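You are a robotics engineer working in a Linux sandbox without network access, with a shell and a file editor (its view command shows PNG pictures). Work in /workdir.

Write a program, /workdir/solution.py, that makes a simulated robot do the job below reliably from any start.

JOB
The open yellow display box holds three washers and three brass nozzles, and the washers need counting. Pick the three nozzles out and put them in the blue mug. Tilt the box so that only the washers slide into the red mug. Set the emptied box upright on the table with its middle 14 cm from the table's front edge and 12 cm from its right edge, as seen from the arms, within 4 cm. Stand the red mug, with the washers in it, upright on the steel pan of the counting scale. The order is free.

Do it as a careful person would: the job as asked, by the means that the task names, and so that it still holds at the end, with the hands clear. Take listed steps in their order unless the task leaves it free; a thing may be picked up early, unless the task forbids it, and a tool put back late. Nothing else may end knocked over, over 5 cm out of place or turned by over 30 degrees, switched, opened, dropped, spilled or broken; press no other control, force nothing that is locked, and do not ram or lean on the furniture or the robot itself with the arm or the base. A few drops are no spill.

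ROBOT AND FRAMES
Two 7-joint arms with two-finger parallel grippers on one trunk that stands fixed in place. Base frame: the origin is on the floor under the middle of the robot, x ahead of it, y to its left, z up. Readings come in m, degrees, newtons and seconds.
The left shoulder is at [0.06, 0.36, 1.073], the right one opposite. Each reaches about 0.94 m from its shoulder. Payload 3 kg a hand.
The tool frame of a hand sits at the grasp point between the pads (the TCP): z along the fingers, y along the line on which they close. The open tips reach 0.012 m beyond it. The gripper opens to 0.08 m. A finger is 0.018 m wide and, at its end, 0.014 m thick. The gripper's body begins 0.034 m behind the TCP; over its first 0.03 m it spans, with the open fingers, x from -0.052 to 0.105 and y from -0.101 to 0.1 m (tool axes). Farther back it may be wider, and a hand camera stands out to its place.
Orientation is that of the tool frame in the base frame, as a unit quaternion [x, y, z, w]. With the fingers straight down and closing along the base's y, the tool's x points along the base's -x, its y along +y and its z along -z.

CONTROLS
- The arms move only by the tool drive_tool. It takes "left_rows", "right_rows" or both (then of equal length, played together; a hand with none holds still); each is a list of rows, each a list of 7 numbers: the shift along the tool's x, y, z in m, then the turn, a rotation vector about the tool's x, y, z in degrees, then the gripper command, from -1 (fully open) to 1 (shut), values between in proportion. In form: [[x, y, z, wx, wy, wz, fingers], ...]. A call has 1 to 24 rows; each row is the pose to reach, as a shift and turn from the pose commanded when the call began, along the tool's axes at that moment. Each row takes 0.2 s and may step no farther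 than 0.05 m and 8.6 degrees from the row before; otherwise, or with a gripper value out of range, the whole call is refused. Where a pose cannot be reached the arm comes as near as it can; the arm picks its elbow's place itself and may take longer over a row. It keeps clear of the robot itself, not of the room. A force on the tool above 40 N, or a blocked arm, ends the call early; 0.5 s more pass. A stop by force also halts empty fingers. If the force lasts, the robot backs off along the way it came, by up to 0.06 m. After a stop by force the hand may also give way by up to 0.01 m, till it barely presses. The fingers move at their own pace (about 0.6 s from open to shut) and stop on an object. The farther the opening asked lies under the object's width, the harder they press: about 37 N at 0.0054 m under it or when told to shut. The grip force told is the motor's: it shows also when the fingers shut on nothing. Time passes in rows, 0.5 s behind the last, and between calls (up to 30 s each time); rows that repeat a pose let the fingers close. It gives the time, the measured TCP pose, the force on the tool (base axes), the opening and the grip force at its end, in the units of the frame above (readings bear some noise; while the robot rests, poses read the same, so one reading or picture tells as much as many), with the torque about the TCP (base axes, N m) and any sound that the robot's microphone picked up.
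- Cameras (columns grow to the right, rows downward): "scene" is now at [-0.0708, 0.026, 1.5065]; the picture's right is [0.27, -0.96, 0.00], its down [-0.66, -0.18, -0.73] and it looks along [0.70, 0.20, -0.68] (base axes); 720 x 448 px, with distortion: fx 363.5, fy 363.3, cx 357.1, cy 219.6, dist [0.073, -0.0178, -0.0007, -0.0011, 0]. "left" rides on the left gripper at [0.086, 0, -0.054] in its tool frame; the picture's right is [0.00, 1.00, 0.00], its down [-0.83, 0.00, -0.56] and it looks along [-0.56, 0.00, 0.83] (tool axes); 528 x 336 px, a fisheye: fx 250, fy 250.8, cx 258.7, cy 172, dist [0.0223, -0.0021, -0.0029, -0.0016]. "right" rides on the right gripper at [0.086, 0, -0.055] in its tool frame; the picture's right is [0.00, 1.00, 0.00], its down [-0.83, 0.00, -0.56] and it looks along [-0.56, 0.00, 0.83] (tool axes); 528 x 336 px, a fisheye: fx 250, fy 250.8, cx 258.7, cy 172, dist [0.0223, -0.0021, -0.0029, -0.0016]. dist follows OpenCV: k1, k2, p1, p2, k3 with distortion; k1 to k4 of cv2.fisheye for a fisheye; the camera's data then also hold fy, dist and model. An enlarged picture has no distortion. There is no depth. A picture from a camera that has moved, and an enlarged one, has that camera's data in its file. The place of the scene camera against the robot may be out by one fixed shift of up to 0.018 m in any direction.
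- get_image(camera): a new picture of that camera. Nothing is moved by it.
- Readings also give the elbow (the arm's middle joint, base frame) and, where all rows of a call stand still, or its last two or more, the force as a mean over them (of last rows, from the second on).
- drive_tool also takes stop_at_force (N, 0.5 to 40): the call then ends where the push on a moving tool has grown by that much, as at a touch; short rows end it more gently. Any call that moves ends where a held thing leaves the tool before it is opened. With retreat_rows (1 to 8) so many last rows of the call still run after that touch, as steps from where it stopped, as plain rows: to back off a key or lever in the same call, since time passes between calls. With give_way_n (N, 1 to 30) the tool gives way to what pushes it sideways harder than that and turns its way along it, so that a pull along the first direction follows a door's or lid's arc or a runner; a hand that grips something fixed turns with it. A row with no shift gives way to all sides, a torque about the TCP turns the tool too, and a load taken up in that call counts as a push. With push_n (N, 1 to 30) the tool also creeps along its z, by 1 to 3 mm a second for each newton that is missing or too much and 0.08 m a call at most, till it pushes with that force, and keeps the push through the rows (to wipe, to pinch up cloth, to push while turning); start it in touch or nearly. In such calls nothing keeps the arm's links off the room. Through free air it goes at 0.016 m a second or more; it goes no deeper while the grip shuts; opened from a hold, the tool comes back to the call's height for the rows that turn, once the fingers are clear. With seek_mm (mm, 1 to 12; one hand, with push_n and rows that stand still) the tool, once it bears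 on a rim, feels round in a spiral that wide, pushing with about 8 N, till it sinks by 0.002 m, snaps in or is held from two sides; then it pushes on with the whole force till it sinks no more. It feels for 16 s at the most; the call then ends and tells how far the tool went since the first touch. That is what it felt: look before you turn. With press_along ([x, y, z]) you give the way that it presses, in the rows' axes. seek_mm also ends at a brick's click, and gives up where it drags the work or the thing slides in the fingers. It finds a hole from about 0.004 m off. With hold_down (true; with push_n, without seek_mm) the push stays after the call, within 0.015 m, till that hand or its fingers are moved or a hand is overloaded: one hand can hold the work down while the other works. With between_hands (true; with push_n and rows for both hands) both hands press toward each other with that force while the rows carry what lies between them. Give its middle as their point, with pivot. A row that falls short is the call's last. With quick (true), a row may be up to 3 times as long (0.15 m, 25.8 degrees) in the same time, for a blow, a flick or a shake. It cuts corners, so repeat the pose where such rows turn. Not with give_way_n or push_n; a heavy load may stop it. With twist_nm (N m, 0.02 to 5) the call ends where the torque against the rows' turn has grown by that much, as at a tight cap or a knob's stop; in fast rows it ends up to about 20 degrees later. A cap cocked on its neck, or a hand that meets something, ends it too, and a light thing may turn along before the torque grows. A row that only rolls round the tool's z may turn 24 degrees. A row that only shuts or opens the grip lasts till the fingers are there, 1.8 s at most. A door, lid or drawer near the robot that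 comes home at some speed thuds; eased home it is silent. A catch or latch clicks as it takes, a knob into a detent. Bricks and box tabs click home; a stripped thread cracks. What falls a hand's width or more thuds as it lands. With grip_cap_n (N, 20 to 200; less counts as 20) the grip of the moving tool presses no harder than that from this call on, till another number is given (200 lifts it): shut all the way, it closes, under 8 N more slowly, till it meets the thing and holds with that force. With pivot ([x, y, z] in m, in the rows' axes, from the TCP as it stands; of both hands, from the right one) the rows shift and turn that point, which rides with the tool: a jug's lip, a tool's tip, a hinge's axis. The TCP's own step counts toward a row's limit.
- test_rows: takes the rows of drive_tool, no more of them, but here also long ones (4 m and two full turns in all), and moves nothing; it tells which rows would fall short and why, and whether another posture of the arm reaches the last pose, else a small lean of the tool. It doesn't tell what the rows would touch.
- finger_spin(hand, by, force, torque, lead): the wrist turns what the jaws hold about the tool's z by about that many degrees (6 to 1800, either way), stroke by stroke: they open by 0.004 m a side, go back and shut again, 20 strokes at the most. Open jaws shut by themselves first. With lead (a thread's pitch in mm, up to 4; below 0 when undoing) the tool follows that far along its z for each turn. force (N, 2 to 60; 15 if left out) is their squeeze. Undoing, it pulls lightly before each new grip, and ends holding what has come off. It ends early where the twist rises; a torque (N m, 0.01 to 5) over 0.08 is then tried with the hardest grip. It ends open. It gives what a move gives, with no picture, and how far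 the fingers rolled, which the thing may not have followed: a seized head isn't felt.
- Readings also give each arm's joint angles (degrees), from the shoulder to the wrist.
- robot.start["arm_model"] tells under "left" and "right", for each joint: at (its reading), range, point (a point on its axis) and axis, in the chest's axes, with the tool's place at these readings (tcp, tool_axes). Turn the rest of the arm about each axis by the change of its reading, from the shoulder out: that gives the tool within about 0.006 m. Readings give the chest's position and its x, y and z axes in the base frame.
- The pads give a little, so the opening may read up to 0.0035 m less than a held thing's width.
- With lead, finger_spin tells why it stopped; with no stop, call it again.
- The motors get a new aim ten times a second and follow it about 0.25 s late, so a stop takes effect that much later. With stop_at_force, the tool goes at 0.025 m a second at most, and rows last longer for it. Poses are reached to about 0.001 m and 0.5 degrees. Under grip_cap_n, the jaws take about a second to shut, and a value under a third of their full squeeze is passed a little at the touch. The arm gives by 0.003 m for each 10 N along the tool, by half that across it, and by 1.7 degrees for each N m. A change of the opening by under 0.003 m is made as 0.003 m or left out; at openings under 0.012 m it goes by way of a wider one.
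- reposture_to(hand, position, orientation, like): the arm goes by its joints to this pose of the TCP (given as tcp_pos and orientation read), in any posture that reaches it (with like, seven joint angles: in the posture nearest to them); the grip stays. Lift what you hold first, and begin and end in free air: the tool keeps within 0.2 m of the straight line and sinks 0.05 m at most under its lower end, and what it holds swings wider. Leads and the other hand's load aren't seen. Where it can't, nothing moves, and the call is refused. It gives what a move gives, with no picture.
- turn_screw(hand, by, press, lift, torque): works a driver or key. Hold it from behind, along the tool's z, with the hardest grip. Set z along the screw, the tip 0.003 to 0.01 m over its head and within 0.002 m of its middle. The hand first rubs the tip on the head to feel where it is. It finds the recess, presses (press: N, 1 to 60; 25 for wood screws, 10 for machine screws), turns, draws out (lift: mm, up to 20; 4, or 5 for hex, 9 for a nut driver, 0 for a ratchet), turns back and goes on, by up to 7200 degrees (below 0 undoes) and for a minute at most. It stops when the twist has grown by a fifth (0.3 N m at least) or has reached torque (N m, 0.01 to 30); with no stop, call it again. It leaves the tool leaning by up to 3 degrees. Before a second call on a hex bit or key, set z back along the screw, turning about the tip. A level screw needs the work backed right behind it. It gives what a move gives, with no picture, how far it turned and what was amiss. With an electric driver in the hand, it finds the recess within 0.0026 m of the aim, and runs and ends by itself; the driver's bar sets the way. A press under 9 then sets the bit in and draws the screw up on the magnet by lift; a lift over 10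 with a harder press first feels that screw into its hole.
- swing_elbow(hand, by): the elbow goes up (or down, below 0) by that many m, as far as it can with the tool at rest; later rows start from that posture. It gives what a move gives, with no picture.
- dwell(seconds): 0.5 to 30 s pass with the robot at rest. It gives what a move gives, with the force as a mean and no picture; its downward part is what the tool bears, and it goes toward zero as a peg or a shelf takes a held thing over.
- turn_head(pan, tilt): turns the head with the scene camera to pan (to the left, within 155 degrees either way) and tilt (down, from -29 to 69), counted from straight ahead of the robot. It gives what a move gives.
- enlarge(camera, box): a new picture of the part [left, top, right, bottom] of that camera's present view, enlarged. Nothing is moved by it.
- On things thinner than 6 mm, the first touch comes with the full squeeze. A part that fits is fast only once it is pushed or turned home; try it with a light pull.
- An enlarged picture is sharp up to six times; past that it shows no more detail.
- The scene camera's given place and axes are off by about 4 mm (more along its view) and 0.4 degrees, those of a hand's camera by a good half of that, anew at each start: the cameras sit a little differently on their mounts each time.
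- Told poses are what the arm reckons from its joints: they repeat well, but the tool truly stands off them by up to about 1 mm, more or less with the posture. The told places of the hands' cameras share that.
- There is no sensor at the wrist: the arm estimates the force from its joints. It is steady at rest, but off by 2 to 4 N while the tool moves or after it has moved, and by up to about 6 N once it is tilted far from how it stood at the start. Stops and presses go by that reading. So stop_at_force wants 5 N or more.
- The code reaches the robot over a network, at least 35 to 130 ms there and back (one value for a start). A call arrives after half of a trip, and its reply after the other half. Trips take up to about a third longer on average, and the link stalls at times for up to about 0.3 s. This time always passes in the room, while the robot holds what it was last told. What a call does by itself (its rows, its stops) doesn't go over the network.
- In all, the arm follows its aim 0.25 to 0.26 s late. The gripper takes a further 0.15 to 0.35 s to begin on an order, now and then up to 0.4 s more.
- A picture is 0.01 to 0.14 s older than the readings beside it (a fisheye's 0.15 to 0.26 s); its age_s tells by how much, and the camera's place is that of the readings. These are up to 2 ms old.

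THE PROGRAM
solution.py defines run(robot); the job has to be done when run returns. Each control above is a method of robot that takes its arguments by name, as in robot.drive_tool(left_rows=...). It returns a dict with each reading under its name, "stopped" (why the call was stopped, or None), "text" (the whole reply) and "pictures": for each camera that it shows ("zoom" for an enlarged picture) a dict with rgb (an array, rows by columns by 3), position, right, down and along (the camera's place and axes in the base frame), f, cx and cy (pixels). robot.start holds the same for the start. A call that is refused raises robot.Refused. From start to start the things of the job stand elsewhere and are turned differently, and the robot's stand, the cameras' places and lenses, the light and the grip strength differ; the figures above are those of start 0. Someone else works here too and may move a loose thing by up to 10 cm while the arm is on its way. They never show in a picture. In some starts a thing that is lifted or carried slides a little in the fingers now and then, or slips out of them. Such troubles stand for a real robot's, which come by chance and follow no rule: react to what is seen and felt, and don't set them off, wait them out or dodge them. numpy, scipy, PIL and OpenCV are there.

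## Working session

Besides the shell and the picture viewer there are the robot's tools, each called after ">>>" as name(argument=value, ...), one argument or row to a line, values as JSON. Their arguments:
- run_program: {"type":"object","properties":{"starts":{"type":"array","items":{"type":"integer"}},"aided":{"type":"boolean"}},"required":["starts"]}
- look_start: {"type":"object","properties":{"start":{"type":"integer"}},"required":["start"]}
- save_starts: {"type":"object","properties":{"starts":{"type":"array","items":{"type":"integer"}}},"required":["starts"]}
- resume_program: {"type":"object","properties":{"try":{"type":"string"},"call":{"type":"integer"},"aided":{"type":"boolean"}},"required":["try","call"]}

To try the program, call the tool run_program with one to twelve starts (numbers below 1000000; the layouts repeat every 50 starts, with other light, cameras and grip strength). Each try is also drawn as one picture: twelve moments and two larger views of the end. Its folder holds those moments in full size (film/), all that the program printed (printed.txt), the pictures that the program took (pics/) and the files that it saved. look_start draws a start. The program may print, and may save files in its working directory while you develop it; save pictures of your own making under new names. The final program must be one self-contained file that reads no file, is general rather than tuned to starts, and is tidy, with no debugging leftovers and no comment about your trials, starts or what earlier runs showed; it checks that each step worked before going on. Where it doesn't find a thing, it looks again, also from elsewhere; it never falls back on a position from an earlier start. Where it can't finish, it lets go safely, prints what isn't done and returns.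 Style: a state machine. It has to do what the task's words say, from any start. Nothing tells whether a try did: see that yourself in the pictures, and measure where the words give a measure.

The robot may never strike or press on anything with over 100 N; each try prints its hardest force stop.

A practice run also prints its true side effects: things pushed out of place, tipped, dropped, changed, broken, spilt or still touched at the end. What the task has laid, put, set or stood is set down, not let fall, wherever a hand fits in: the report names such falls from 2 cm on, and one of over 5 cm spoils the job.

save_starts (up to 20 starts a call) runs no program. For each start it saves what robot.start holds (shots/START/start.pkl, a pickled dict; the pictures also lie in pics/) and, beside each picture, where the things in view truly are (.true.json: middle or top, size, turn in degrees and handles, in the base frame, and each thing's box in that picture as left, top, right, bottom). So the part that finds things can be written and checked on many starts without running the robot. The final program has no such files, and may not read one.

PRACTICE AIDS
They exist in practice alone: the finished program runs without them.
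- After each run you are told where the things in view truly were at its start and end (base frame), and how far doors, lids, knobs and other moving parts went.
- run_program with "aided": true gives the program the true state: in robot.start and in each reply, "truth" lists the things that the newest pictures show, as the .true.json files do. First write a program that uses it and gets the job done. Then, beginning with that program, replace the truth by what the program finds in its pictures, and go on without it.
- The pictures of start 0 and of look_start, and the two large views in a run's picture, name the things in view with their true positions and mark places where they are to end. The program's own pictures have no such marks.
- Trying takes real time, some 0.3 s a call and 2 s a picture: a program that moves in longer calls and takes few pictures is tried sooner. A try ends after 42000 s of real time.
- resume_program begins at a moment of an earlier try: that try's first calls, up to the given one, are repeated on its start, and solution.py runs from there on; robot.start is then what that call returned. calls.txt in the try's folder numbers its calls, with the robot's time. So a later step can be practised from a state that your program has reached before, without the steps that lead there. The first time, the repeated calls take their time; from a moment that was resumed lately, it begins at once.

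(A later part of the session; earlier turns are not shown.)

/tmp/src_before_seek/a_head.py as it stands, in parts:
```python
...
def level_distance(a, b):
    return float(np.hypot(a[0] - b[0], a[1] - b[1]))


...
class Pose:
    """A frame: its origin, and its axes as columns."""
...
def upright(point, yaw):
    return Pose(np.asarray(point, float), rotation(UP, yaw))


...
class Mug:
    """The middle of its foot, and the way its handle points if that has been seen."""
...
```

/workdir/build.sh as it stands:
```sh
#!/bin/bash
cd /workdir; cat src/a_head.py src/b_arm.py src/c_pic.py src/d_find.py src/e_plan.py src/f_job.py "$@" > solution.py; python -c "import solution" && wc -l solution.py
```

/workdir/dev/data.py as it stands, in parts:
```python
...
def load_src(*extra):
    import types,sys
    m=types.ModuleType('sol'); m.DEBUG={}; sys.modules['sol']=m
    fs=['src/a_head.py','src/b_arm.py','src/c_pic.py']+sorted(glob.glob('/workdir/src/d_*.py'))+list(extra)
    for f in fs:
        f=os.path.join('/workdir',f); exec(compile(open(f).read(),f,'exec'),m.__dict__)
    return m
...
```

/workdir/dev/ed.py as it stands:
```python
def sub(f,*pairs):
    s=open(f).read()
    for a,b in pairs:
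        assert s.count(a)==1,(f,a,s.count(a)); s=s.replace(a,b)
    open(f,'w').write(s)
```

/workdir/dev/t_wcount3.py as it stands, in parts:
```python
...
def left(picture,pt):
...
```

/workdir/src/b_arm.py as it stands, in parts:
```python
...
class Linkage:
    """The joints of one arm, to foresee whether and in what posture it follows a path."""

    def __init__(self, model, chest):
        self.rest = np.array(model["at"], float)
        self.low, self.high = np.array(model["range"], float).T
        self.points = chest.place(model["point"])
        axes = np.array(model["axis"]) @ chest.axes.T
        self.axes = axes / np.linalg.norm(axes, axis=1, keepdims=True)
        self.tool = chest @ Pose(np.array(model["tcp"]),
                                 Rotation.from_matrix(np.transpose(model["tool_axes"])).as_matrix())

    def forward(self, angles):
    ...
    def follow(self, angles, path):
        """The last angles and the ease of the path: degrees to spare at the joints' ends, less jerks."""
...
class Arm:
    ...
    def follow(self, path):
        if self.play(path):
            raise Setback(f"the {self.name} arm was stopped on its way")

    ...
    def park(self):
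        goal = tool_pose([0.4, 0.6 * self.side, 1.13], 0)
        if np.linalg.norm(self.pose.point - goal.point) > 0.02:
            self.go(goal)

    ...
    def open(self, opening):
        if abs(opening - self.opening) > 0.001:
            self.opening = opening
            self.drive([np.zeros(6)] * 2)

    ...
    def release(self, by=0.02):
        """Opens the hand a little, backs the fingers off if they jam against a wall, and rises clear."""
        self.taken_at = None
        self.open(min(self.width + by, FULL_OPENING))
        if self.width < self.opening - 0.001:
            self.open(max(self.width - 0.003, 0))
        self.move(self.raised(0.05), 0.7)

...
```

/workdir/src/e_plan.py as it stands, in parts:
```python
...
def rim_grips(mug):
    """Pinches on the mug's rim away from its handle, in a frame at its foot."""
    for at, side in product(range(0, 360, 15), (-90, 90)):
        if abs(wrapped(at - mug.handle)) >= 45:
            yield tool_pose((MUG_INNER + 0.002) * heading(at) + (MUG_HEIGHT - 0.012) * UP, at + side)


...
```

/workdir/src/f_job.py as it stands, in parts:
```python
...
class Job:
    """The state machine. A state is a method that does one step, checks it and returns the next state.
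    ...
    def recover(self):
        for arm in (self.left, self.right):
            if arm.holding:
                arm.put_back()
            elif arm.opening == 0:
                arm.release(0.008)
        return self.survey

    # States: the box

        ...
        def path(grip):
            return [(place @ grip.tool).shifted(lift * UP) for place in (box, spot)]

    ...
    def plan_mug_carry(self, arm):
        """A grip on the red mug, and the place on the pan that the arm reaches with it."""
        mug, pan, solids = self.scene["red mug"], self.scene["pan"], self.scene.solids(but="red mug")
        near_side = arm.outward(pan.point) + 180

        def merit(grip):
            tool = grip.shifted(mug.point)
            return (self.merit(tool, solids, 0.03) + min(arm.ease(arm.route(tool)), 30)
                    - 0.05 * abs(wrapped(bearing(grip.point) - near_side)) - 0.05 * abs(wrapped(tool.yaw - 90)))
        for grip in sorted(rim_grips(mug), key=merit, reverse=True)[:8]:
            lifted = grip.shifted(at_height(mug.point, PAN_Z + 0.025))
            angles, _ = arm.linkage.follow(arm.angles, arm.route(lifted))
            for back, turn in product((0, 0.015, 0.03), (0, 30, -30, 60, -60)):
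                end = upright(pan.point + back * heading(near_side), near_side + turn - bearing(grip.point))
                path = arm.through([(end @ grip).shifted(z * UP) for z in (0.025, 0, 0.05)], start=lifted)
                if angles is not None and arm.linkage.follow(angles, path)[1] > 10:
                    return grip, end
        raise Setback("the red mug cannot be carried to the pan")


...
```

>>> run_program(
  starts=[51,55,59,62,66,70,76,80],
)

```text
start 51: the program ran to its end; ended at 390 s after 158 calls; force stops 0; side effects: none; picture: runs/035_start51/film.png
truly, at the start (base frame, m): glue nozzle middle [0.775, -0.07, 0.766], turned 90.0 degrees; enamel mug middle [0.551, 0.356, 0.78], turned 66.0 degrees; glue nozzle middle [0.785, -0.11, 0.766], turned 90.0 degrees; glue nozzle middle [0.775, -0.15, 0.766], turned 90.0 degrees; display box middle [0.78, -0.11, 0.765], turned -90.0 degrees; enamel mug middle [0.487, 0.088, 0.78], turned 52.0 degrees; washer middle [0.815, -0.15, 0.745], turned 90.0 degrees; washer middle [0.745, -0.11, 0.745], turned 90.0 degrees; washer middle [0.815, -0.07, 0.745], turned 90.0 degrees; packing table middle [0.9, 0.57, 0.37], turned 90.0 degrees; scale pan top [0.875, 0.19, 0.82], turned -90.0 degrees; counting scale article dial middle [0.72, 0.295, 0.801], turned to 0.0 degrees (shut 0.0, open 120.0); counting scale tare button middle [0.704, 0.19, 0.796], slid to -0.0 (shut 0.0, open 0.004)
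truly, at the end (base frame, m): enamel mug middle [0.551, 0.356, 0.78], turned 66.0 degrees; glue nozzle middle [0.552, 0.357, 0.766], turned -119.0 degrees; display box middle [0.539, -0.131, 0.765], turned -90.0 degrees; enamel mug middle [0.487, 0.09, 0.78], turned 52.0 degrees; washer middle [0.47, 0.1, 0.745], turned -80.0 degrees; packing table middle [0.9, 0.57, 0.37], turned 90.0 degrees; scale pan top [0.875, 0.19, 0.82], turned -90.0 degrees
truly, parts that move: counting scale article dial turns from 0 (shut) to 120 (open) degrees: 0 at the start, 0 to 0 on the way, 0 at the end; counting scale tare button slides from 0 (shut) to 4 (open) mm: -0 at the start, -0 to -0 on the way, -0 at the end; counting scale power switch turns from 0 (shut) to 56 (open) degrees: -0 at the start, -0 to -0 on the way, -0 at the end; counting scale pan slides from 0 (shut) to 16 (open) mm: 1.5 at the start, 1.5 to 1.5 on the way, 1.5 at the end
carry_mug: the left camera cannot be brought to look at [0.48 0.08 0.82]
inspect_box: the left camera cannot be brought to look at [ 0.54 -0.13  0.79]
inspect_box: the left camera cannot be brought to look at [ 0.54 -0.13  0.79]
inspect_box: the left camera cannot be brought to look at [ 0.54 -0.13  0.79]
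inspect_box: the left camera cannot be brought to look at [ 0.54 -0.13  0.79]
inspect_box: the left camera cannot be brought to look at [ 0.54 -0.13  0.79]
inspect_box: the left camera cannot be brought to look at [ 0.54 -0.13  0.79]
inspect_box: the left camera cannot be brought to look at [ 0.54 -0.13  0.79]
inspect_box: the left camera cannot be brought to look at [ 0.54 -0.13  0.79]
inspect_box: the left camera cannot be brought to look at [ 0.54 -0.13  0.79]
inspect_box: the left camera cannot be brought to look at [ 0.54 -0.13  0.79]
inspect_box: the left camera cannot be brought to look at [ 0.54 -0.13  0.79]
inspect_box: the left camera cannot be brought to look at [ 0.54 -0.13  0.79]
inspect_box: the left camera cannot be brought to look at [ 0.54 -0.13  0.79]
inspect_box: the left camera cannot be brought to look at [ 0.54 -0.13  0.79]
Not done: the red mug on the scale's pan

start 55: the program ran to its end; ended at 449 s after 192 calls; force stops 0; side effects: none; picture: runs/035_start55/film.png
truly, at the start (base frame, m): glue nozzle middle [0.725, -0.12, 0.766], turned 90.0 degrees; enamel mug middle [0.481, 0.35, 0.78], turned -93.0 degrees; glue nozzle middle [0.735, -0.16, 0.766], turned 90.0 degrees; glue nozzle middle [0.725, -0.2, 0.766], turned 90.0 degrees; display box middle [0.73, -0.16, 0.765], turned -90.0 degrees; enamel mug middle [0.54, -0.039, 0.78], turned 168.0 degrees; washer middle [0.765, -0.2, 0.745], turned 90.0 degrees; washer middle [0.695, -0.16, 0.745], turned 90.0 degrees; washer middle [0.765, -0.12, 0.745], turned 90.0 degrees; packing table middle [0.85, 0.52, 0.37], turned 90.0 degrees; scale pan top [0.825, 0.14, 0.82], turned -90.0 degrees; counting scale article dial middle [0.67, 0.245, 0.801], turned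 to 0.0 degrees (shut 0.0, open 120.0); counting scale power switch middle [0.64, 0.025, 0.804], turned to -0.0 degrees (shut 0.0, open 56.0); counting scale tare button middle [0.654, 0.14, 0.796], slid to -0.0 (shut 0.0, open 0.004); counting scale pan middle [0.825, 0.14, 0.819], slid to 0.0015 (shut 0.0, open 0.016)
truly, at the end (base frame, m): enamel mug middle [0.481, 0.35, 0.78], turned -93.0 degrees; glue nozzle middle [0.492, 0.385, 0.766], turned -110.0 degrees; display box middle [0.486, -0.179, 0.765], turned -90.0 degrees; enamel mug middle [0.812, 0.135, 0.86], turned -146.0 degrees; packing table middle [0.85, 0.52, 0.37], turned 90.0 degrees; scale pan top [0.825, 0.14, 0.819], turned -90.0 degrees
truly, parts that move: counting scale article dial turns from 0 (shut) to 120 (open) degrees: 0 at the start, 0 to 0 on the way, 0 at the end; counting scale power switch turns from 0 (shut) to 56 (open) degrees: -0 at the start, -0 to -0 on the way, -0 at the end; counting scale tare button slides from 0 (shut) to 4 (open) mm: -0 at the start, -0 to -0 on the way, -0 at the end; counting scale pan slides from 0 (shut) to 16 (open) mm: 1.5 at the start, 1.5 to 4.1 on the way, 2.3 at the end; bag sealer time dial turns from 0 (shut) to 140 (open) degrees: 0 at the start, 0 to 0 on the way, 0 at the end
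   note 92 217.0 ['stopped in row 5 (left hand): the held thing left the tool; the commanded pose is now the measured one']
carry_nozzle: the left hand lost what it held
   note 146 340.4 ['heard: thud']
The job is done.

start 59: the program ran to its end; ended at 542 s after 236 calls; force stops 0; side effects: none; picture: runs/035_start59/film.png
truly, at the start (base frame, m): glue nozzle middle [0.725, -0.12, 0.766], turned 90.0 degrees; enamel mug middle [0.541, 0.41, 0.78], turned 132.0 degrees; glue nozzle middle [0.735, -0.16, 0.766], turned 90.0 degrees; glue nozzle middle [0.725, -0.2, 0.766], turned 90.0 degrees; display box middle [0.73, -0.16, 0.765], turned -90.0 degrees; enamel mug middle [0.485, 0.172, 0.78], turned -139.0 degrees; washer middle [0.765, -0.2, 0.745], turned 90.0 degrees; washer middle [0.695, -0.16, 0.745], turned 90.0 degrees; washer middle [0.765, -0.12, 0.745], turned 90.0 degrees; packing table middle [0.85, 0.52, 0.37], turned 90.0 degrees; scale pan top [0.825, 0.14, 0.82], turned -90.0 degrees; counting scale article dial middle [0.67, 0.245, 0.801], turned to 0.0 degrees (shut 0.0, open 120.0); counting scale tare button middle [0.654, 0.14, 0.796], slid to -0.0 (shut 0.0, open 0.004); counting scale power switch middle [0.64, 0.025, 0.804], turned to -0.0 degrees (shut 0.0, open 56.0); counting scale pan middle [0.825, 0.14, 0.819], slid to 0.0015 (shut 0.0, open 0.016)
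truly, at the end (base frame, m): enamel mug middle [0.541, 0.41, 0.78], turned 132.0 degrees; glue nozzle middle [0.565, 0.413, 0.766], turned -122.0 degrees; display box middle [0.49, -0.179, 0.765], turned -90.0 degrees; enamel mug middle [0.839, 0.129, 0.86], turned -41.0 degrees; packing table middle [0.85, 0.52, 0.37], turned 90.0 degrees; scale pan top [0.825, 0.14, 0.819], turned -90.0 degrees
truly, parts that move: counting scale article dial turns from 0 (shut) to 120 (open) degrees: 0 at the start, 0 to 0 on the way, 0 at the end; counting scale tare button slides from 0 (shut) to 4 (open) mm: -0 at the start, -0 to -0 on the way, -0 at the end; counting scale power switch turns from 0 (shut) to 56 (open) degrees: -0 at the start, -0 to -0 on the way, -0 at the end; counting scale pan slides from 0 (shut) to 16 (open) mm: 1.5 at the start, 1.5 to 4.2 on the way, 2.3 at the end; bag sealer time dial turns from 0 (shut) to 140 (open) degrees: 0 at the start, 0 to 0 on the way, 0 at the end
   note 66 156.4 ['stopped in row 5 (left hand): the held thing left the tool; the commanded pose is now the measured one']
carry_nozzle: the left hand lost what it held
   note 172 409.0 ['stopped in row 6 (left hand): the held thing left the tool; the commanded pose is now the measured one']
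carry_mug: the left hand lost what it held
   note 196 453.9 ['stopped in row 6 (left hand): the held thing left the tool; the commanded pose is now the measured one']
carry_mug: the left hand lost what it held
The job is done.

start 62: the program ran to its end; ended at 423 s after 172 calls; force stops 0; side effects: none; picture: runs/035_start62/film.png
truly, at the start (base frame, m): glue nozzle middle [0.675, -0.17, 0.766], turned 90.0 degrees; enamel mug middle [0.58, 0.377, 0.78], turned 110.0 degrees; glue nozzle middle [0.685, -0.21, 0.766], turned 90.0 degrees; glue nozzle middle [0.675, -0.25, 0.766], turned 90.0 degrees; display box middle [0.68, -0.21, 0.765], turned -90.0 degrees; enamel mug middle [0.435, 0.032, 0.78], turned 99.0 degrees; washer middle [0.715, -0.25, 0.745], turned 90.0 degrees; washer middle [0.645, -0.21, 0.745], turned 90.0 degrees; washer middle [0.715, -0.17, 0.745], turned 90.0 degrees; packing table middle [0.8, 0.47, 0.37], turned 90.0 degrees; scale pan top [0.775, 0.09, 0.82], turned -90.0 degrees; counting scale article dial middle [0.62, 0.195, 0.801], turned to 0.0 degrees (shut 0.0, open 120.0); counting scale tare button middle [0.604, 0.09, 0.796], slid to -0.0 (shut 0.0, open 0.004); counting scale pan middle [0.775, 0.09, 0.819], slid to 0.0015 (shut 0.0, open 0.016); counting scale power switch middle [0.59, -0.025, 0.804], turned to -0.0 degrees (shut 0.0, open 56.0)
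truly, at the end (base frame, m): enamel mug middle [0.58, 0.377, 0.78], turned 110.0 degrees; glue nozzle middle [0.605, 0.357, 0.766], turned 64.0 degrees; glue nozzle middle [0.588, 0.375, 0.766], turned -119.0 degrees; display box middle [0.443, -0.231, 0.765], turned -90.0 degrees; enamel mug middle [0.774, 0.111, 0.86], turned 97.0 degrees; packing table middle [0.8, 0.47, 0.37], turned 90.0 degrees; scale pan top [0.775, 0.09, 0.819], turned -90.0 degrees; bag sealer time dial middle [0.675, 0.615, 0.791], turned to 0.0 degrees (shut 0.0, open 140.0)
truly, parts that move: counting scale article dial turns from 0 (shut) to 120 (open) degrees: 0 at the start, 0 to 0 on the way, 0 at the end; counting scale tare button slides from 0 (shut) to 4 (open) mm: -0 at the start, -0 to -0 on the way, -0 at the end; counting scale pan slides from 0 (shut) to 16 (open) mm: 1.5 at the start, 1.5 to 4 on the way, 2.3 at the end; counting scale power switch turns from 0 (shut) to 56 (open) degrees: -0 at the start, -0 to -0 on the way, -0 at the end; bag sealer time dial turns from 0 (shut) to 140 (open) degrees: 0 at the start, 0 to 0 on the way, 0 at the end
The job is done.

start 66: the program ran to its end; ended at 428 s after 174 calls; force stops 0; side effects: none; picture: runs/035_start66/film.png
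truly, at the start (base frame, m): glue nozzle middle [0.675, -0.12, 0.766], turned 90.0 degrees; enamel mug middle [0.543, 0.426, 0.78], turned 83.0 degrees; glue nozzle middle [0.685, -0.16, 0.766], turned 90.0 degrees; glue nozzle middle [0.675, -0.2, 0.766], turned 90.0 degrees; display box middle [0.68, -0.16, 0.765], turned -90.0 degrees; enamel mug middle [0.469, 0.213, 0.78], turned 51.0 degrees; washer middle [0.715, -0.2, 0.745], turned 90.0 degrees; washer middle [0.645, -0.16, 0.745], turned 90.0 degrees; washer middle [0.715, -0.12, 0.745], turned 90.0 degrees; packing table middle [0.8, 0.52, 0.37], turned 90.0 degrees; scale pan top [0.775, 0.14, 0.82], turned -90.0 degrees; counting scale article dial middle [0.62, 0.245, 0.801], turned to 0.0 degrees (shut 0.0, open 120.0); counting scale tare button middle [0.604, 0.14, 0.796], slid to -0.0 (shut 0.0, open 0.004); counting scale power switch middle [0.59, 0.025, 0.804], turned to -0.0 degrees (shut 0.0, open 56.0); counting scale pan middle [0.775, 0.14, 0.819], slid to 0.0015 (shut 0.0, open 0.016)
truly, at the end (base frame, m): enamel mug middle [0.543, 0.426, 0.78], turned 83.0 degrees; glue nozzle middle [0.554, 0.43, 0.766], turned -128.0 degrees; display box middle [0.441, -0.179, 0.765], turned -90.0 degrees; enamel mug middle [0.786, 0.129, 0.86], turned -69.0 degrees; packing table middle [0.8, 0.52, 0.37], turned 90.0 degrees; scale pan top [0.775, 0.14, 0.819], turned -90.0 degrees; bag sealer time dial middle [0.675, 0.665, 0.791], turned to 0.0 degrees (shut 0.0, open 140.0)
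truly, parts that move: counting scale article dial turns from 0 (shut) to 120 (open) degrees: 0 at the start, 0 to 0 on the way, 0 at the end; counting scale tare button slides from 0 (shut) to 4 (open) mm: -0 at the start, -0 to -0 on the way, -0 at the end; counting scale power switch turns from 0 (shut) to 56 (open) degrees: -0 at the start, -0 to -0 on the way, -0 at the end; counting scale pan slides from 0 (shut) to 16 (open) mm: 1.5 at the start, 1.5 to 3.9 on the way, 2.3 at the end; bag sealer time dial turns from 0 (shut) to 140 (open) degrees: 0 at the start, 0 to 0 on the way, 0 at the end
   note 128 310.2 ['heard: thud, thud']
The job is done.

start 70: the program ran to its end; ended at 474 s after 204 calls; force stops 0; side effects: none; picture: runs/035_start70/film.png
truly, at the start (base frame, m): glue nozzle middle [0.775, -0.12, 0.766], turned 90.0 degrees; enamel mug middle [0.603, 0.402, 0.78], turned -154.0 degrees; glue nozzle middle [0.785, -0.16, 0.766], turned 90.0 degrees; glue nozzle middle [0.775, -0.2, 0.766], turned 90.0 degrees; display box middle [0.78, -0.16, 0.765], turned -90.0 degrees; enamel mug middle [0.584, 0.005, 0.78], turned 58.0 degrees; packing table middle [0.9, 0.52, 0.37], turned 90.0 degrees; scale pan top [0.875, 0.14, 0.82], turned -90.0 degrees; counting scale article dial middle [0.72, 0.245, 0.801], turned to 0.0 degrees (shut 0.0, open 120.0); counting scale tare button middle [0.704, 0.14, 0.796], slid to -0.0 (shut 0.0, open 0.004)
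truly, at the end (base frame, m): glue nozzle middle [0.623, 0.427, 0.766], turned -125.0 degrees; enamel mug middle [0.603, 0.401, 0.78], turned -154.0 degrees; display box middle [0.538, -0.178, 0.765], turned -90.0 degrees; enamel mug middle [0.873, 0.155, 0.86], turned 90.0 degrees; packing table middle [0.9, 0.52, 0.37], turned 90.0 degrees; scale pan top [0.875, 0.14, 0.819], turned -90.0 degrees
truly, parts that move: counting scale article dial turns from 0 (shut) to 120 (open) degrees: 0 at the start, 0 to 0 on the way, 0 at the end; counting scale tare button slides from 0 (shut) to 4 (open) mm: -0 at the start, -0 to -0 on the way, -0 at the end; counting scale pan slides from 0 (shut) to 16 (open) mm: 1.5 at the start, 1.5 to 3.7 on the way, 2.3 at the end; counting scale power switch turns from 0 (shut) to 56 (open) degrees: -0 at the start, -0 to -0 on the way, -0 at the end; bag sealer time dial turns from 0 (shut) to 140 (open) degrees: 0 at the start, 0 to 0 on the way, 0 at the end; bag sealer arm turns from 0 (shut) to 20 (open) degrees: -0 at the start, -0 to -0 on the way, -0 at the end
All steps are done. Only 2 of the washers can be told apart in the red mug, but none shows in the box or on the table.

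start 76: the program ran to its end; ended at 420 s after 171 calls; force stops 0; side effects: none; picture: runs/035_start76/film.png
truly, at the start (base frame, m): glue nozzle middle [0.725, -0.12, 0.766], turned 90.0 degrees; enamel mug middle [0.508, 0.299, 0.78], turned -9.0 degrees; glue nozzle middle [0.735, -0.16, 0.766], turned 90.0 degrees; glue nozzle middle [0.725, -0.2, 0.766], turned 90.0 degrees; display box middle [0.73, -0.16, 0.765], turned -90.0 degrees; enamel mug middle [0.44, 0.049, 0.78], turned 133.0 degrees; washer middle [0.765, -0.2, 0.745], turned 90.0 degrees; washer middle [0.695, -0.16, 0.745], turned 90.0 degrees; washer middle [0.765, -0.12, 0.745], turned 90.0 degrees; packing table middle [0.85, 0.52, 0.37], turned 90.0 degrees; scale pan top [0.825, 0.14, 0.82], turned -90.0 degrees; counting scale power switch middle [0.64, 0.025, 0.804], turned to -0.0 degrees (shut 0.0, open 56.0); counting scale article dial middle [0.67, 0.245, 0.801], turned to 0.0 degrees (shut 0.0, open 120.0); counting scale tare button middle [0.654, 0.14, 0.796], slid to -0.0 (shut 0.0, open 0.004)
truly, at the end (base frame, m): enamel mug middle [0.508, 0.299, 0.78], turned -9.0 degrees; glue nozzle middle [0.497, 0.316, 0.766], turned -121.0 degrees; display box middle [0.491, -0.182, 0.765], turned -90.0 degrees; enamel mug middle [0.813, 0.157, 0.86], turned 119.0 degrees; packing table middle [0.85, 0.52, 0.37], turned 90.0 degrees; scale pan top [0.825, 0.14, 0.819], turned -90.0 degrees
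truly, parts that move: counting scale power switch turns from 0 (shut) to 56 (open) degrees: -0 at the start, -0 to -0 on the way, -0 at the end; counting scale article dial turns from 0 (shut) to 120 (open) degrees: 0 at the start, 0 to 0 on the way, 0 at the end; counting scale tare button slides from 0 (shut) to 4 (open) mm: -0 at the start, -0 to -0 on the way, -0 at the end; counting scale pan slides from 0 (shut) to 16 (open) mm: 1.5 at the start, 1.5 to 4.2 on the way, 2.3 at the end
   note 127 308.4 ['heard: thud']
The job is done.

start 80: the program ran to its end; ended at 500 s after 216 calls; force stops 0; side effects: none; picture: runs/035_start80/film.png
truly, at the start (base frame, m): glue nozzle middle [0.775, -0.17, 0.766], turned 90.0 degrees; enamel mug middle [0.617, 0.394, 0.78], turned 52.0 degrees; glue nozzle middle [0.785, -0.21, 0.766], turned 90.0 degrees; glue nozzle middle [0.775, -0.25, 0.766], turned 90.0 degrees; display box middle [0.78, -0.21, 0.765], turned -90.0 degrees; enamel mug middle [0.508, 0.112, 0.78], turned -52.0 degrees; washer middle [0.745, -0.21, 0.745], turned 90.0 degrees; packing table middle [0.9, 0.47, 0.37], turned 90.0 degrees; scale pan top [0.875, 0.09, 0.82], turned -90.0 degrees; counting scale article dial middle [0.72, 0.195, 0.801], turned to 0.0 degrees (shut 0.0, open 120.0); counting scale tare button middle [0.704, 0.09, 0.796], slid to -0.0 (shut 0.0, open 0.004); counting scale power switch middle [0.69, -0.025, 0.804], turned to -0.0 degrees (shut 0.0, open 56.0)
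truly, at the end (base frame, m): enamel mug middle [0.576, 0.35, 0.78], turned 51.0 degrees; glue nozzle middle [0.573, 0.354, 0.766], turned -50.0 degrees; display box middle [0.536, -0.228, 0.765], turned -90.0 degrees; enamel mug middle [0.863, 0.086, 0.86], turned -70.0 degrees; packing table middle [0.9, 0.47, 0.37], turned 90.0 degrees; scale pan top [0.875, 0.09, 0.819], turned -90.0 degrees
truly, parts that move: counting scale article dial turns from 0 (shut) to 120 (open) degrees: 0 at the start, 0 to 0 on the way, 0 at the end; counting scale tare button slides from 0 (shut) to 4 (open) mm: -0 at the start, -0 to -0 on the way, -0 at the end; counting scale power switch turns from 0 (shut) to 56 (open) degrees: -0 at the start, -0 to -0 on the way, -0 at the end; counting scale pan slides from 0 (shut) to 16 (open) mm: 1.5 at the start, 1.5 to 4.1 on the way, 2.3 at the end; bag sealer time dial turns from 0 (shut) to 140 (open) degrees: 0 at the start, 0 to 0 on the way, 0 at the end; bag sealer arm turns from 0 (shut) to 20 (open) degrees: -0 at the start, -0 to -0 on the way, -0 at the end
   note 42 102.4 ['stopped in row 5 (left hand): the held thing left the tool; the commanded pose is now the measured one']
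carry_nozzle: the left hand lost what it held
All steps are done. Only 2 of the washers can be told apart in the red mug, but none shows in the box or on the table.
```

```bash
cd /workdir && python - <<'E'
import pickle,numpy as np
L=pickle.load(open('runs/035_start51/log.pkl','rb'))
print(pickle.load(open('shots/1/start.pkl','rb'))['arm_model']['left']['range'])
for i,e in list(enumerate(L))[136:]:
    if 'left_joint angles' in e: print(i,'/'.join(w for w in e['who'] if w not in('call','drive','play','follow','g','run','_run'))[:40],np.round(e['left_tcp_pos'],2),e['left_joint angles'])
L=pickle.load(open('runs/035_start80/log.pkl','rb')); last=None
for i,e in enumerate(L):
    b=e.get('belief')
    if b:
        p=b['seen']['blue mug'][0][:2].round(3)
        if last is None or np.abs(p-last).max()>.004: print(i,b['state'],p)
        last=p
print(max(np.linalg.norm(e['left_contact_force']) for e in L if 'left_contact_force' in e))
E
cut -c1-600 runs/035_start80/states.txt
```

```text
[[-164.0, 164.0], [-99.0, 99.0], [-164.0, 164.0], [6.0, 174.0], [-164.0, 164.0], [-33.0, 179.0], [-209.0, 119.0]]
136 open/go_to_look/aim/look_at/look_into_bo [ 0.48 -0.09  0.92] [-1.6, 27.7, 47.4, 121.2, -17.3, 30.0, -35.1]
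137 go/go_to_look/aim/look_at [ 0.54 -0.14  0.93] [18.9, 41.4, 36.9, 87.4, -31.8, 65.0, -40.9]
140 go/go_to_look/aim/look_at [ 0.53 -0.13  0.93] [0.3, 44.1, 55.2, 98.8, -45.9, 55.3, -138.4]
143 go/go_to_look/aim/look_at [ 0.52 -0.03  0.92] [7.8, 28.4, 39.0, 109.0, -36.6, 58.9, -48.8]
144 go/go_to_look/aim/look_at [0.52 0.05 0.89] [7.3, 29.1, 29.5, 108.1, -14.4, 68.3, 10.1]
147 go/go_to_look/seek_washers [0.47 0.04 0.9 ] [7.6, 20.8, 36.0, 120.9, -32.4, 60.7, -29.6]
150 go/go_to_look/seek_washers [0.44 0.09 0.9 ] [-5.3, 1.9, 34.4, 153.3, -45.0, 6.5, -126.1]
153 go/go_to_look/seek_washers [ 0.51 -0.04  0.91] [14.2, 28.2, 36.0, 108.9, -41.3, 62.7, -46.0]
154 go/go_to_look/seek_washers [ 0.57 -0.16  0.9 ] [40.4, 72.6, 20.0, 26.0, -17.7, 103.9, 3.2]
157 go/park/finish [0.48 0.24 1.03] [21.9, -11.3, -5.5, 136.0, -1.9, 65.1, -4.1]
158 go/park/finish [0.4  0.6  1.13] [-0.5, -29.9, -29.6, 135.3, -15.4, 71.8, -21.8]
9 survey [0.605 0.38 ]
50 count_nozzles [0.568 0.339]
4.887739763939975
2:survey 10:inspect_box=3 17:fetch_box 28:inspect_box=3 36:pick_nozzle 42:carry_nozzle 43:recover 45:survey 45:count_nozzles=0,0.00 51:inspect_box=3 57:pick_nozzle 62:carry_nozzle 65:lower_nozzle 69:count_nozzles=1,0.10 73:inspect_box=2 79:pick_nozzle 84:carry_nozzle 87:lower_nozzle 91:count_nozzles=2,0.20 96:inspect_box=1 102:pick_nozzle 107:carry_nozzle 111:lower_nozzle 115:count_nozzles=3,0.30 119:inspect_box=0 125:bring_box_to_mug 137:empty_box 145:set_box_down 154:inspect_box=0 161:check_washers 165:seek_washers 193:carry_mug 209:inspect_box=0
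```

```bash
cd /workdir && python - <<'E'
import pickle,numpy as np,glob,collections
ST="survey inspect_box fetch_box put_box_on_mark pick_nozzle carry_nozzle lower_nozzle count_nozzles seek_nozzle bring_box_to_mug empty_box set_box_down check_washers seek_washers carry_mug".split()
D=collections.defaultdict(list)
for r in sorted(glob.glob('runs/0[123]*/log.pkl')):
    if r[5:8]<'015': continue
    L=pickle.load(open(r,'rb')); cur=collections.defaultdict(list); buf=[]
    for e in L:
        if e['call']=='drive_tool': h='left' if 'left_rows' in e['kw'] else 'right'; buf.append(e[h+'_joint angles'][3])
        if 'belief' in e: cur[e['belief']['state']]+=buf; buf=[]
    for k,v in cur.items():
        if v: D[k].append(round(min(v)))
for k in ST: print(k,sorted(D[k])[:9])
import sys; sys.path.insert(0,'dev')
from data import *
m=load_src(); S=pickle.load(open('shots/1/start.pkl','rb'))
K=m.Linkage(S['arm_model']['left'],m.Pose(np.array(S['chest position']),np.transpose(S['chest axes'])))
for q in (10,20,24,26,28,30,35,40,50,60):
    a=K.rest.copy(); a[3]=q; t,p,ax=K.forward(a)
    print(q,round(np.linalg.norm(p[5]-p[1]),4),end=' | ')
E
```

```text
survey [64, 69, 70, 72, 78, 79, 80, 80, 86]
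inspect_box [26, 51, 52, 52, 56, 57, 58, 60, 63]
fetch_box [50, 50, 51, 51, 51, 52, 60, 60, 61]
put_box_on_mark [75]
pick_nozzle [64, 64, 65, 65, 65, 65, 66, 67, 67]
carry_nozzle [74, 78, 80, 81, 84, 87, 92, 92, 92]
lower_nozzle [106, 111, 114, 118, 120, 120, 121, 122, 124]
count_nozzles [76, 78, 80, 83, 86, 87, 91, 91, 92]
seek_nozzle [99, 101, 103, 120, 126, 134]
bring_box_to_mug [68, 70, 71, 71, 72, 72, 78, 79, 81]
empty_box [69, 81, 82, 83, 83, 86, 87, 87, 88]
set_box_down [55, 55, 56, 82, 83, 84, 86, 87, 87]
check_washers [66, 67, 79, 82, 82, 82, 83, 83, 83]
seek_washers [36, 37, 54, 62, 65, 68, 76]
carry_mug [29, 34, 35, 36, 37, 38, 38, 39, 41]
10 0.7118 | 20 0.7181 | 24 0.7192 | 26 0.7194 | 28 0.7193 | 30 0.7191 | 35 0.7175 | 40 0.7146 | 50 0.7048 | 60 0.6896 | 
```

```bash
cd /workdir && PYTHONPATH=dev python - <<'E'
from ed import sub
sub('src/b_arm.py',
('''    """The joints of one arm, to foresee whether and in what posture it follows a path."""

''','''    """The joints of one arm, to foresee whether and in what posture it follows a path."""
    ELBOW, STRAIGHT = 3, 26.0

'''),
('''        self.low, self.high = np.array(model["range"], float).T
''','''        self.low, self.high = np.array(model["range"], float).T
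        self.low[self.ELBOW] = self.STRAIGHT
'''))
sub('src/f_job.py',
('''                arm.release(0.008)
        return self.survey
''','''                arm.release(0.008)
            arm.park()
        return self.survey
'''))
E
cat > dev/t_plan.py <<'E'
"""replans the mug's carry from the logged beliefs"""
import sys; sys.path.insert(0,'/workdir/dev')
from data import *
m=load_src('src/e_plan.py','src/f_job.py')
class R:
    def __init__(s,L,i): 
        s.start=pickle.load(open(f'/workdir/shots/{L%50}/start.pkl','rb')); s.e=i
    def dwell(s,**k): return dict(s.e)
def job_at(r,i,L=None):
    L=L or pickle.load(open(r+'/log.pkl','rb')); e=[e for e in L[:i+1] if 'left_tcp_pos' in e][-1]
    j=m.Job(R(int(r.split('start')[1]),e)); b=[e['belief'] for e in L[:i+1] if 'belief' in e][-1]
    j.scene.seen={k:m.Mug(*v) if 'mug' in k else m.upright(*v) for k,v in b['seen'].items()}
    return j
if __name__=='__main__':
  for r in sorted(glob.glob('runs/0[123]*/log.pkl')):
    r=r[:-8]
    if r[5:8]<'015' or r[5:8] in('018','019','020','025','026','027','028','029'): continue
    L=pickle.load(open(r+'/log.pkl','rb')); i=next((i for i,e in enumerate(L) if 'carry_mug' in e['who'] and e['call']=='get_image'),None)
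    if i is None: continue
    j=job_at(r,i,L); out=[]
    for low in(6,26):
        j.left.linkage.low[3]=low
        try: g,end=j.plan_mug_carry(j.left); out.append(round(1000*m.level_distance(end.point,j.scene['pan'].point)))
        except m.Setback: out.append('FAIL')
    print(r.split('start')[1],out,end=' ')
E
time python dev/t_plan.py
```

```text
21 [0, 0] 22 [0, 0] 23 [0, 0] 24 [0, 0] 25 [15, 15] 27 [0, 0] 22 [0, 0] 25 [15, 15] 26 [0, 0] 28 [0, 0] 29 [0, 0] 30 [30, 30] 31 [0, 0] 32 [15, 15] 33 [0, 0] 30 [30, 30] 34 [0, 0] 35 [15, 30] 36 [0, 0] 37 [0, 0] 38 [0, 0] 39 [0, 0] 50 [0, 0] 53 [0, 0] 57 [0, 0] 64 [15, 15] 68 [0, 0] 72 [0, 0] 85 [15, 15] 55 [0, 0] 59 [0, 0] 62 [0, 0] 66 [0, 0] 70 [0, 0] 76 [0, 0] 80 [15, 15] 
real	0m25.860s
user	0m25.903s
sys	0m0.095s
```

```bash
cd /workdir && PYTHONPATH=dev python - <<'E'
from ed import sub
sub('src/f_job.py',
('''        for grip in sorted(rim_grips(mug), key=merit, reverse=True)[:8]:
''','''        for enough, grip in product((10, 2), sorted(rim_grips(mug), key=merit, reverse=True)[:8]):
'''),
('''arm.linkage.follow(angles, path)[1] > 10:
                    return grip, end''','''arm.linkage.follow(angles, path)[1] > enough:
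                    return grip, end'''))
E
./build.sh dev/aid_state.py dev/aid_log.py
```

```text
1621 solution.py
```

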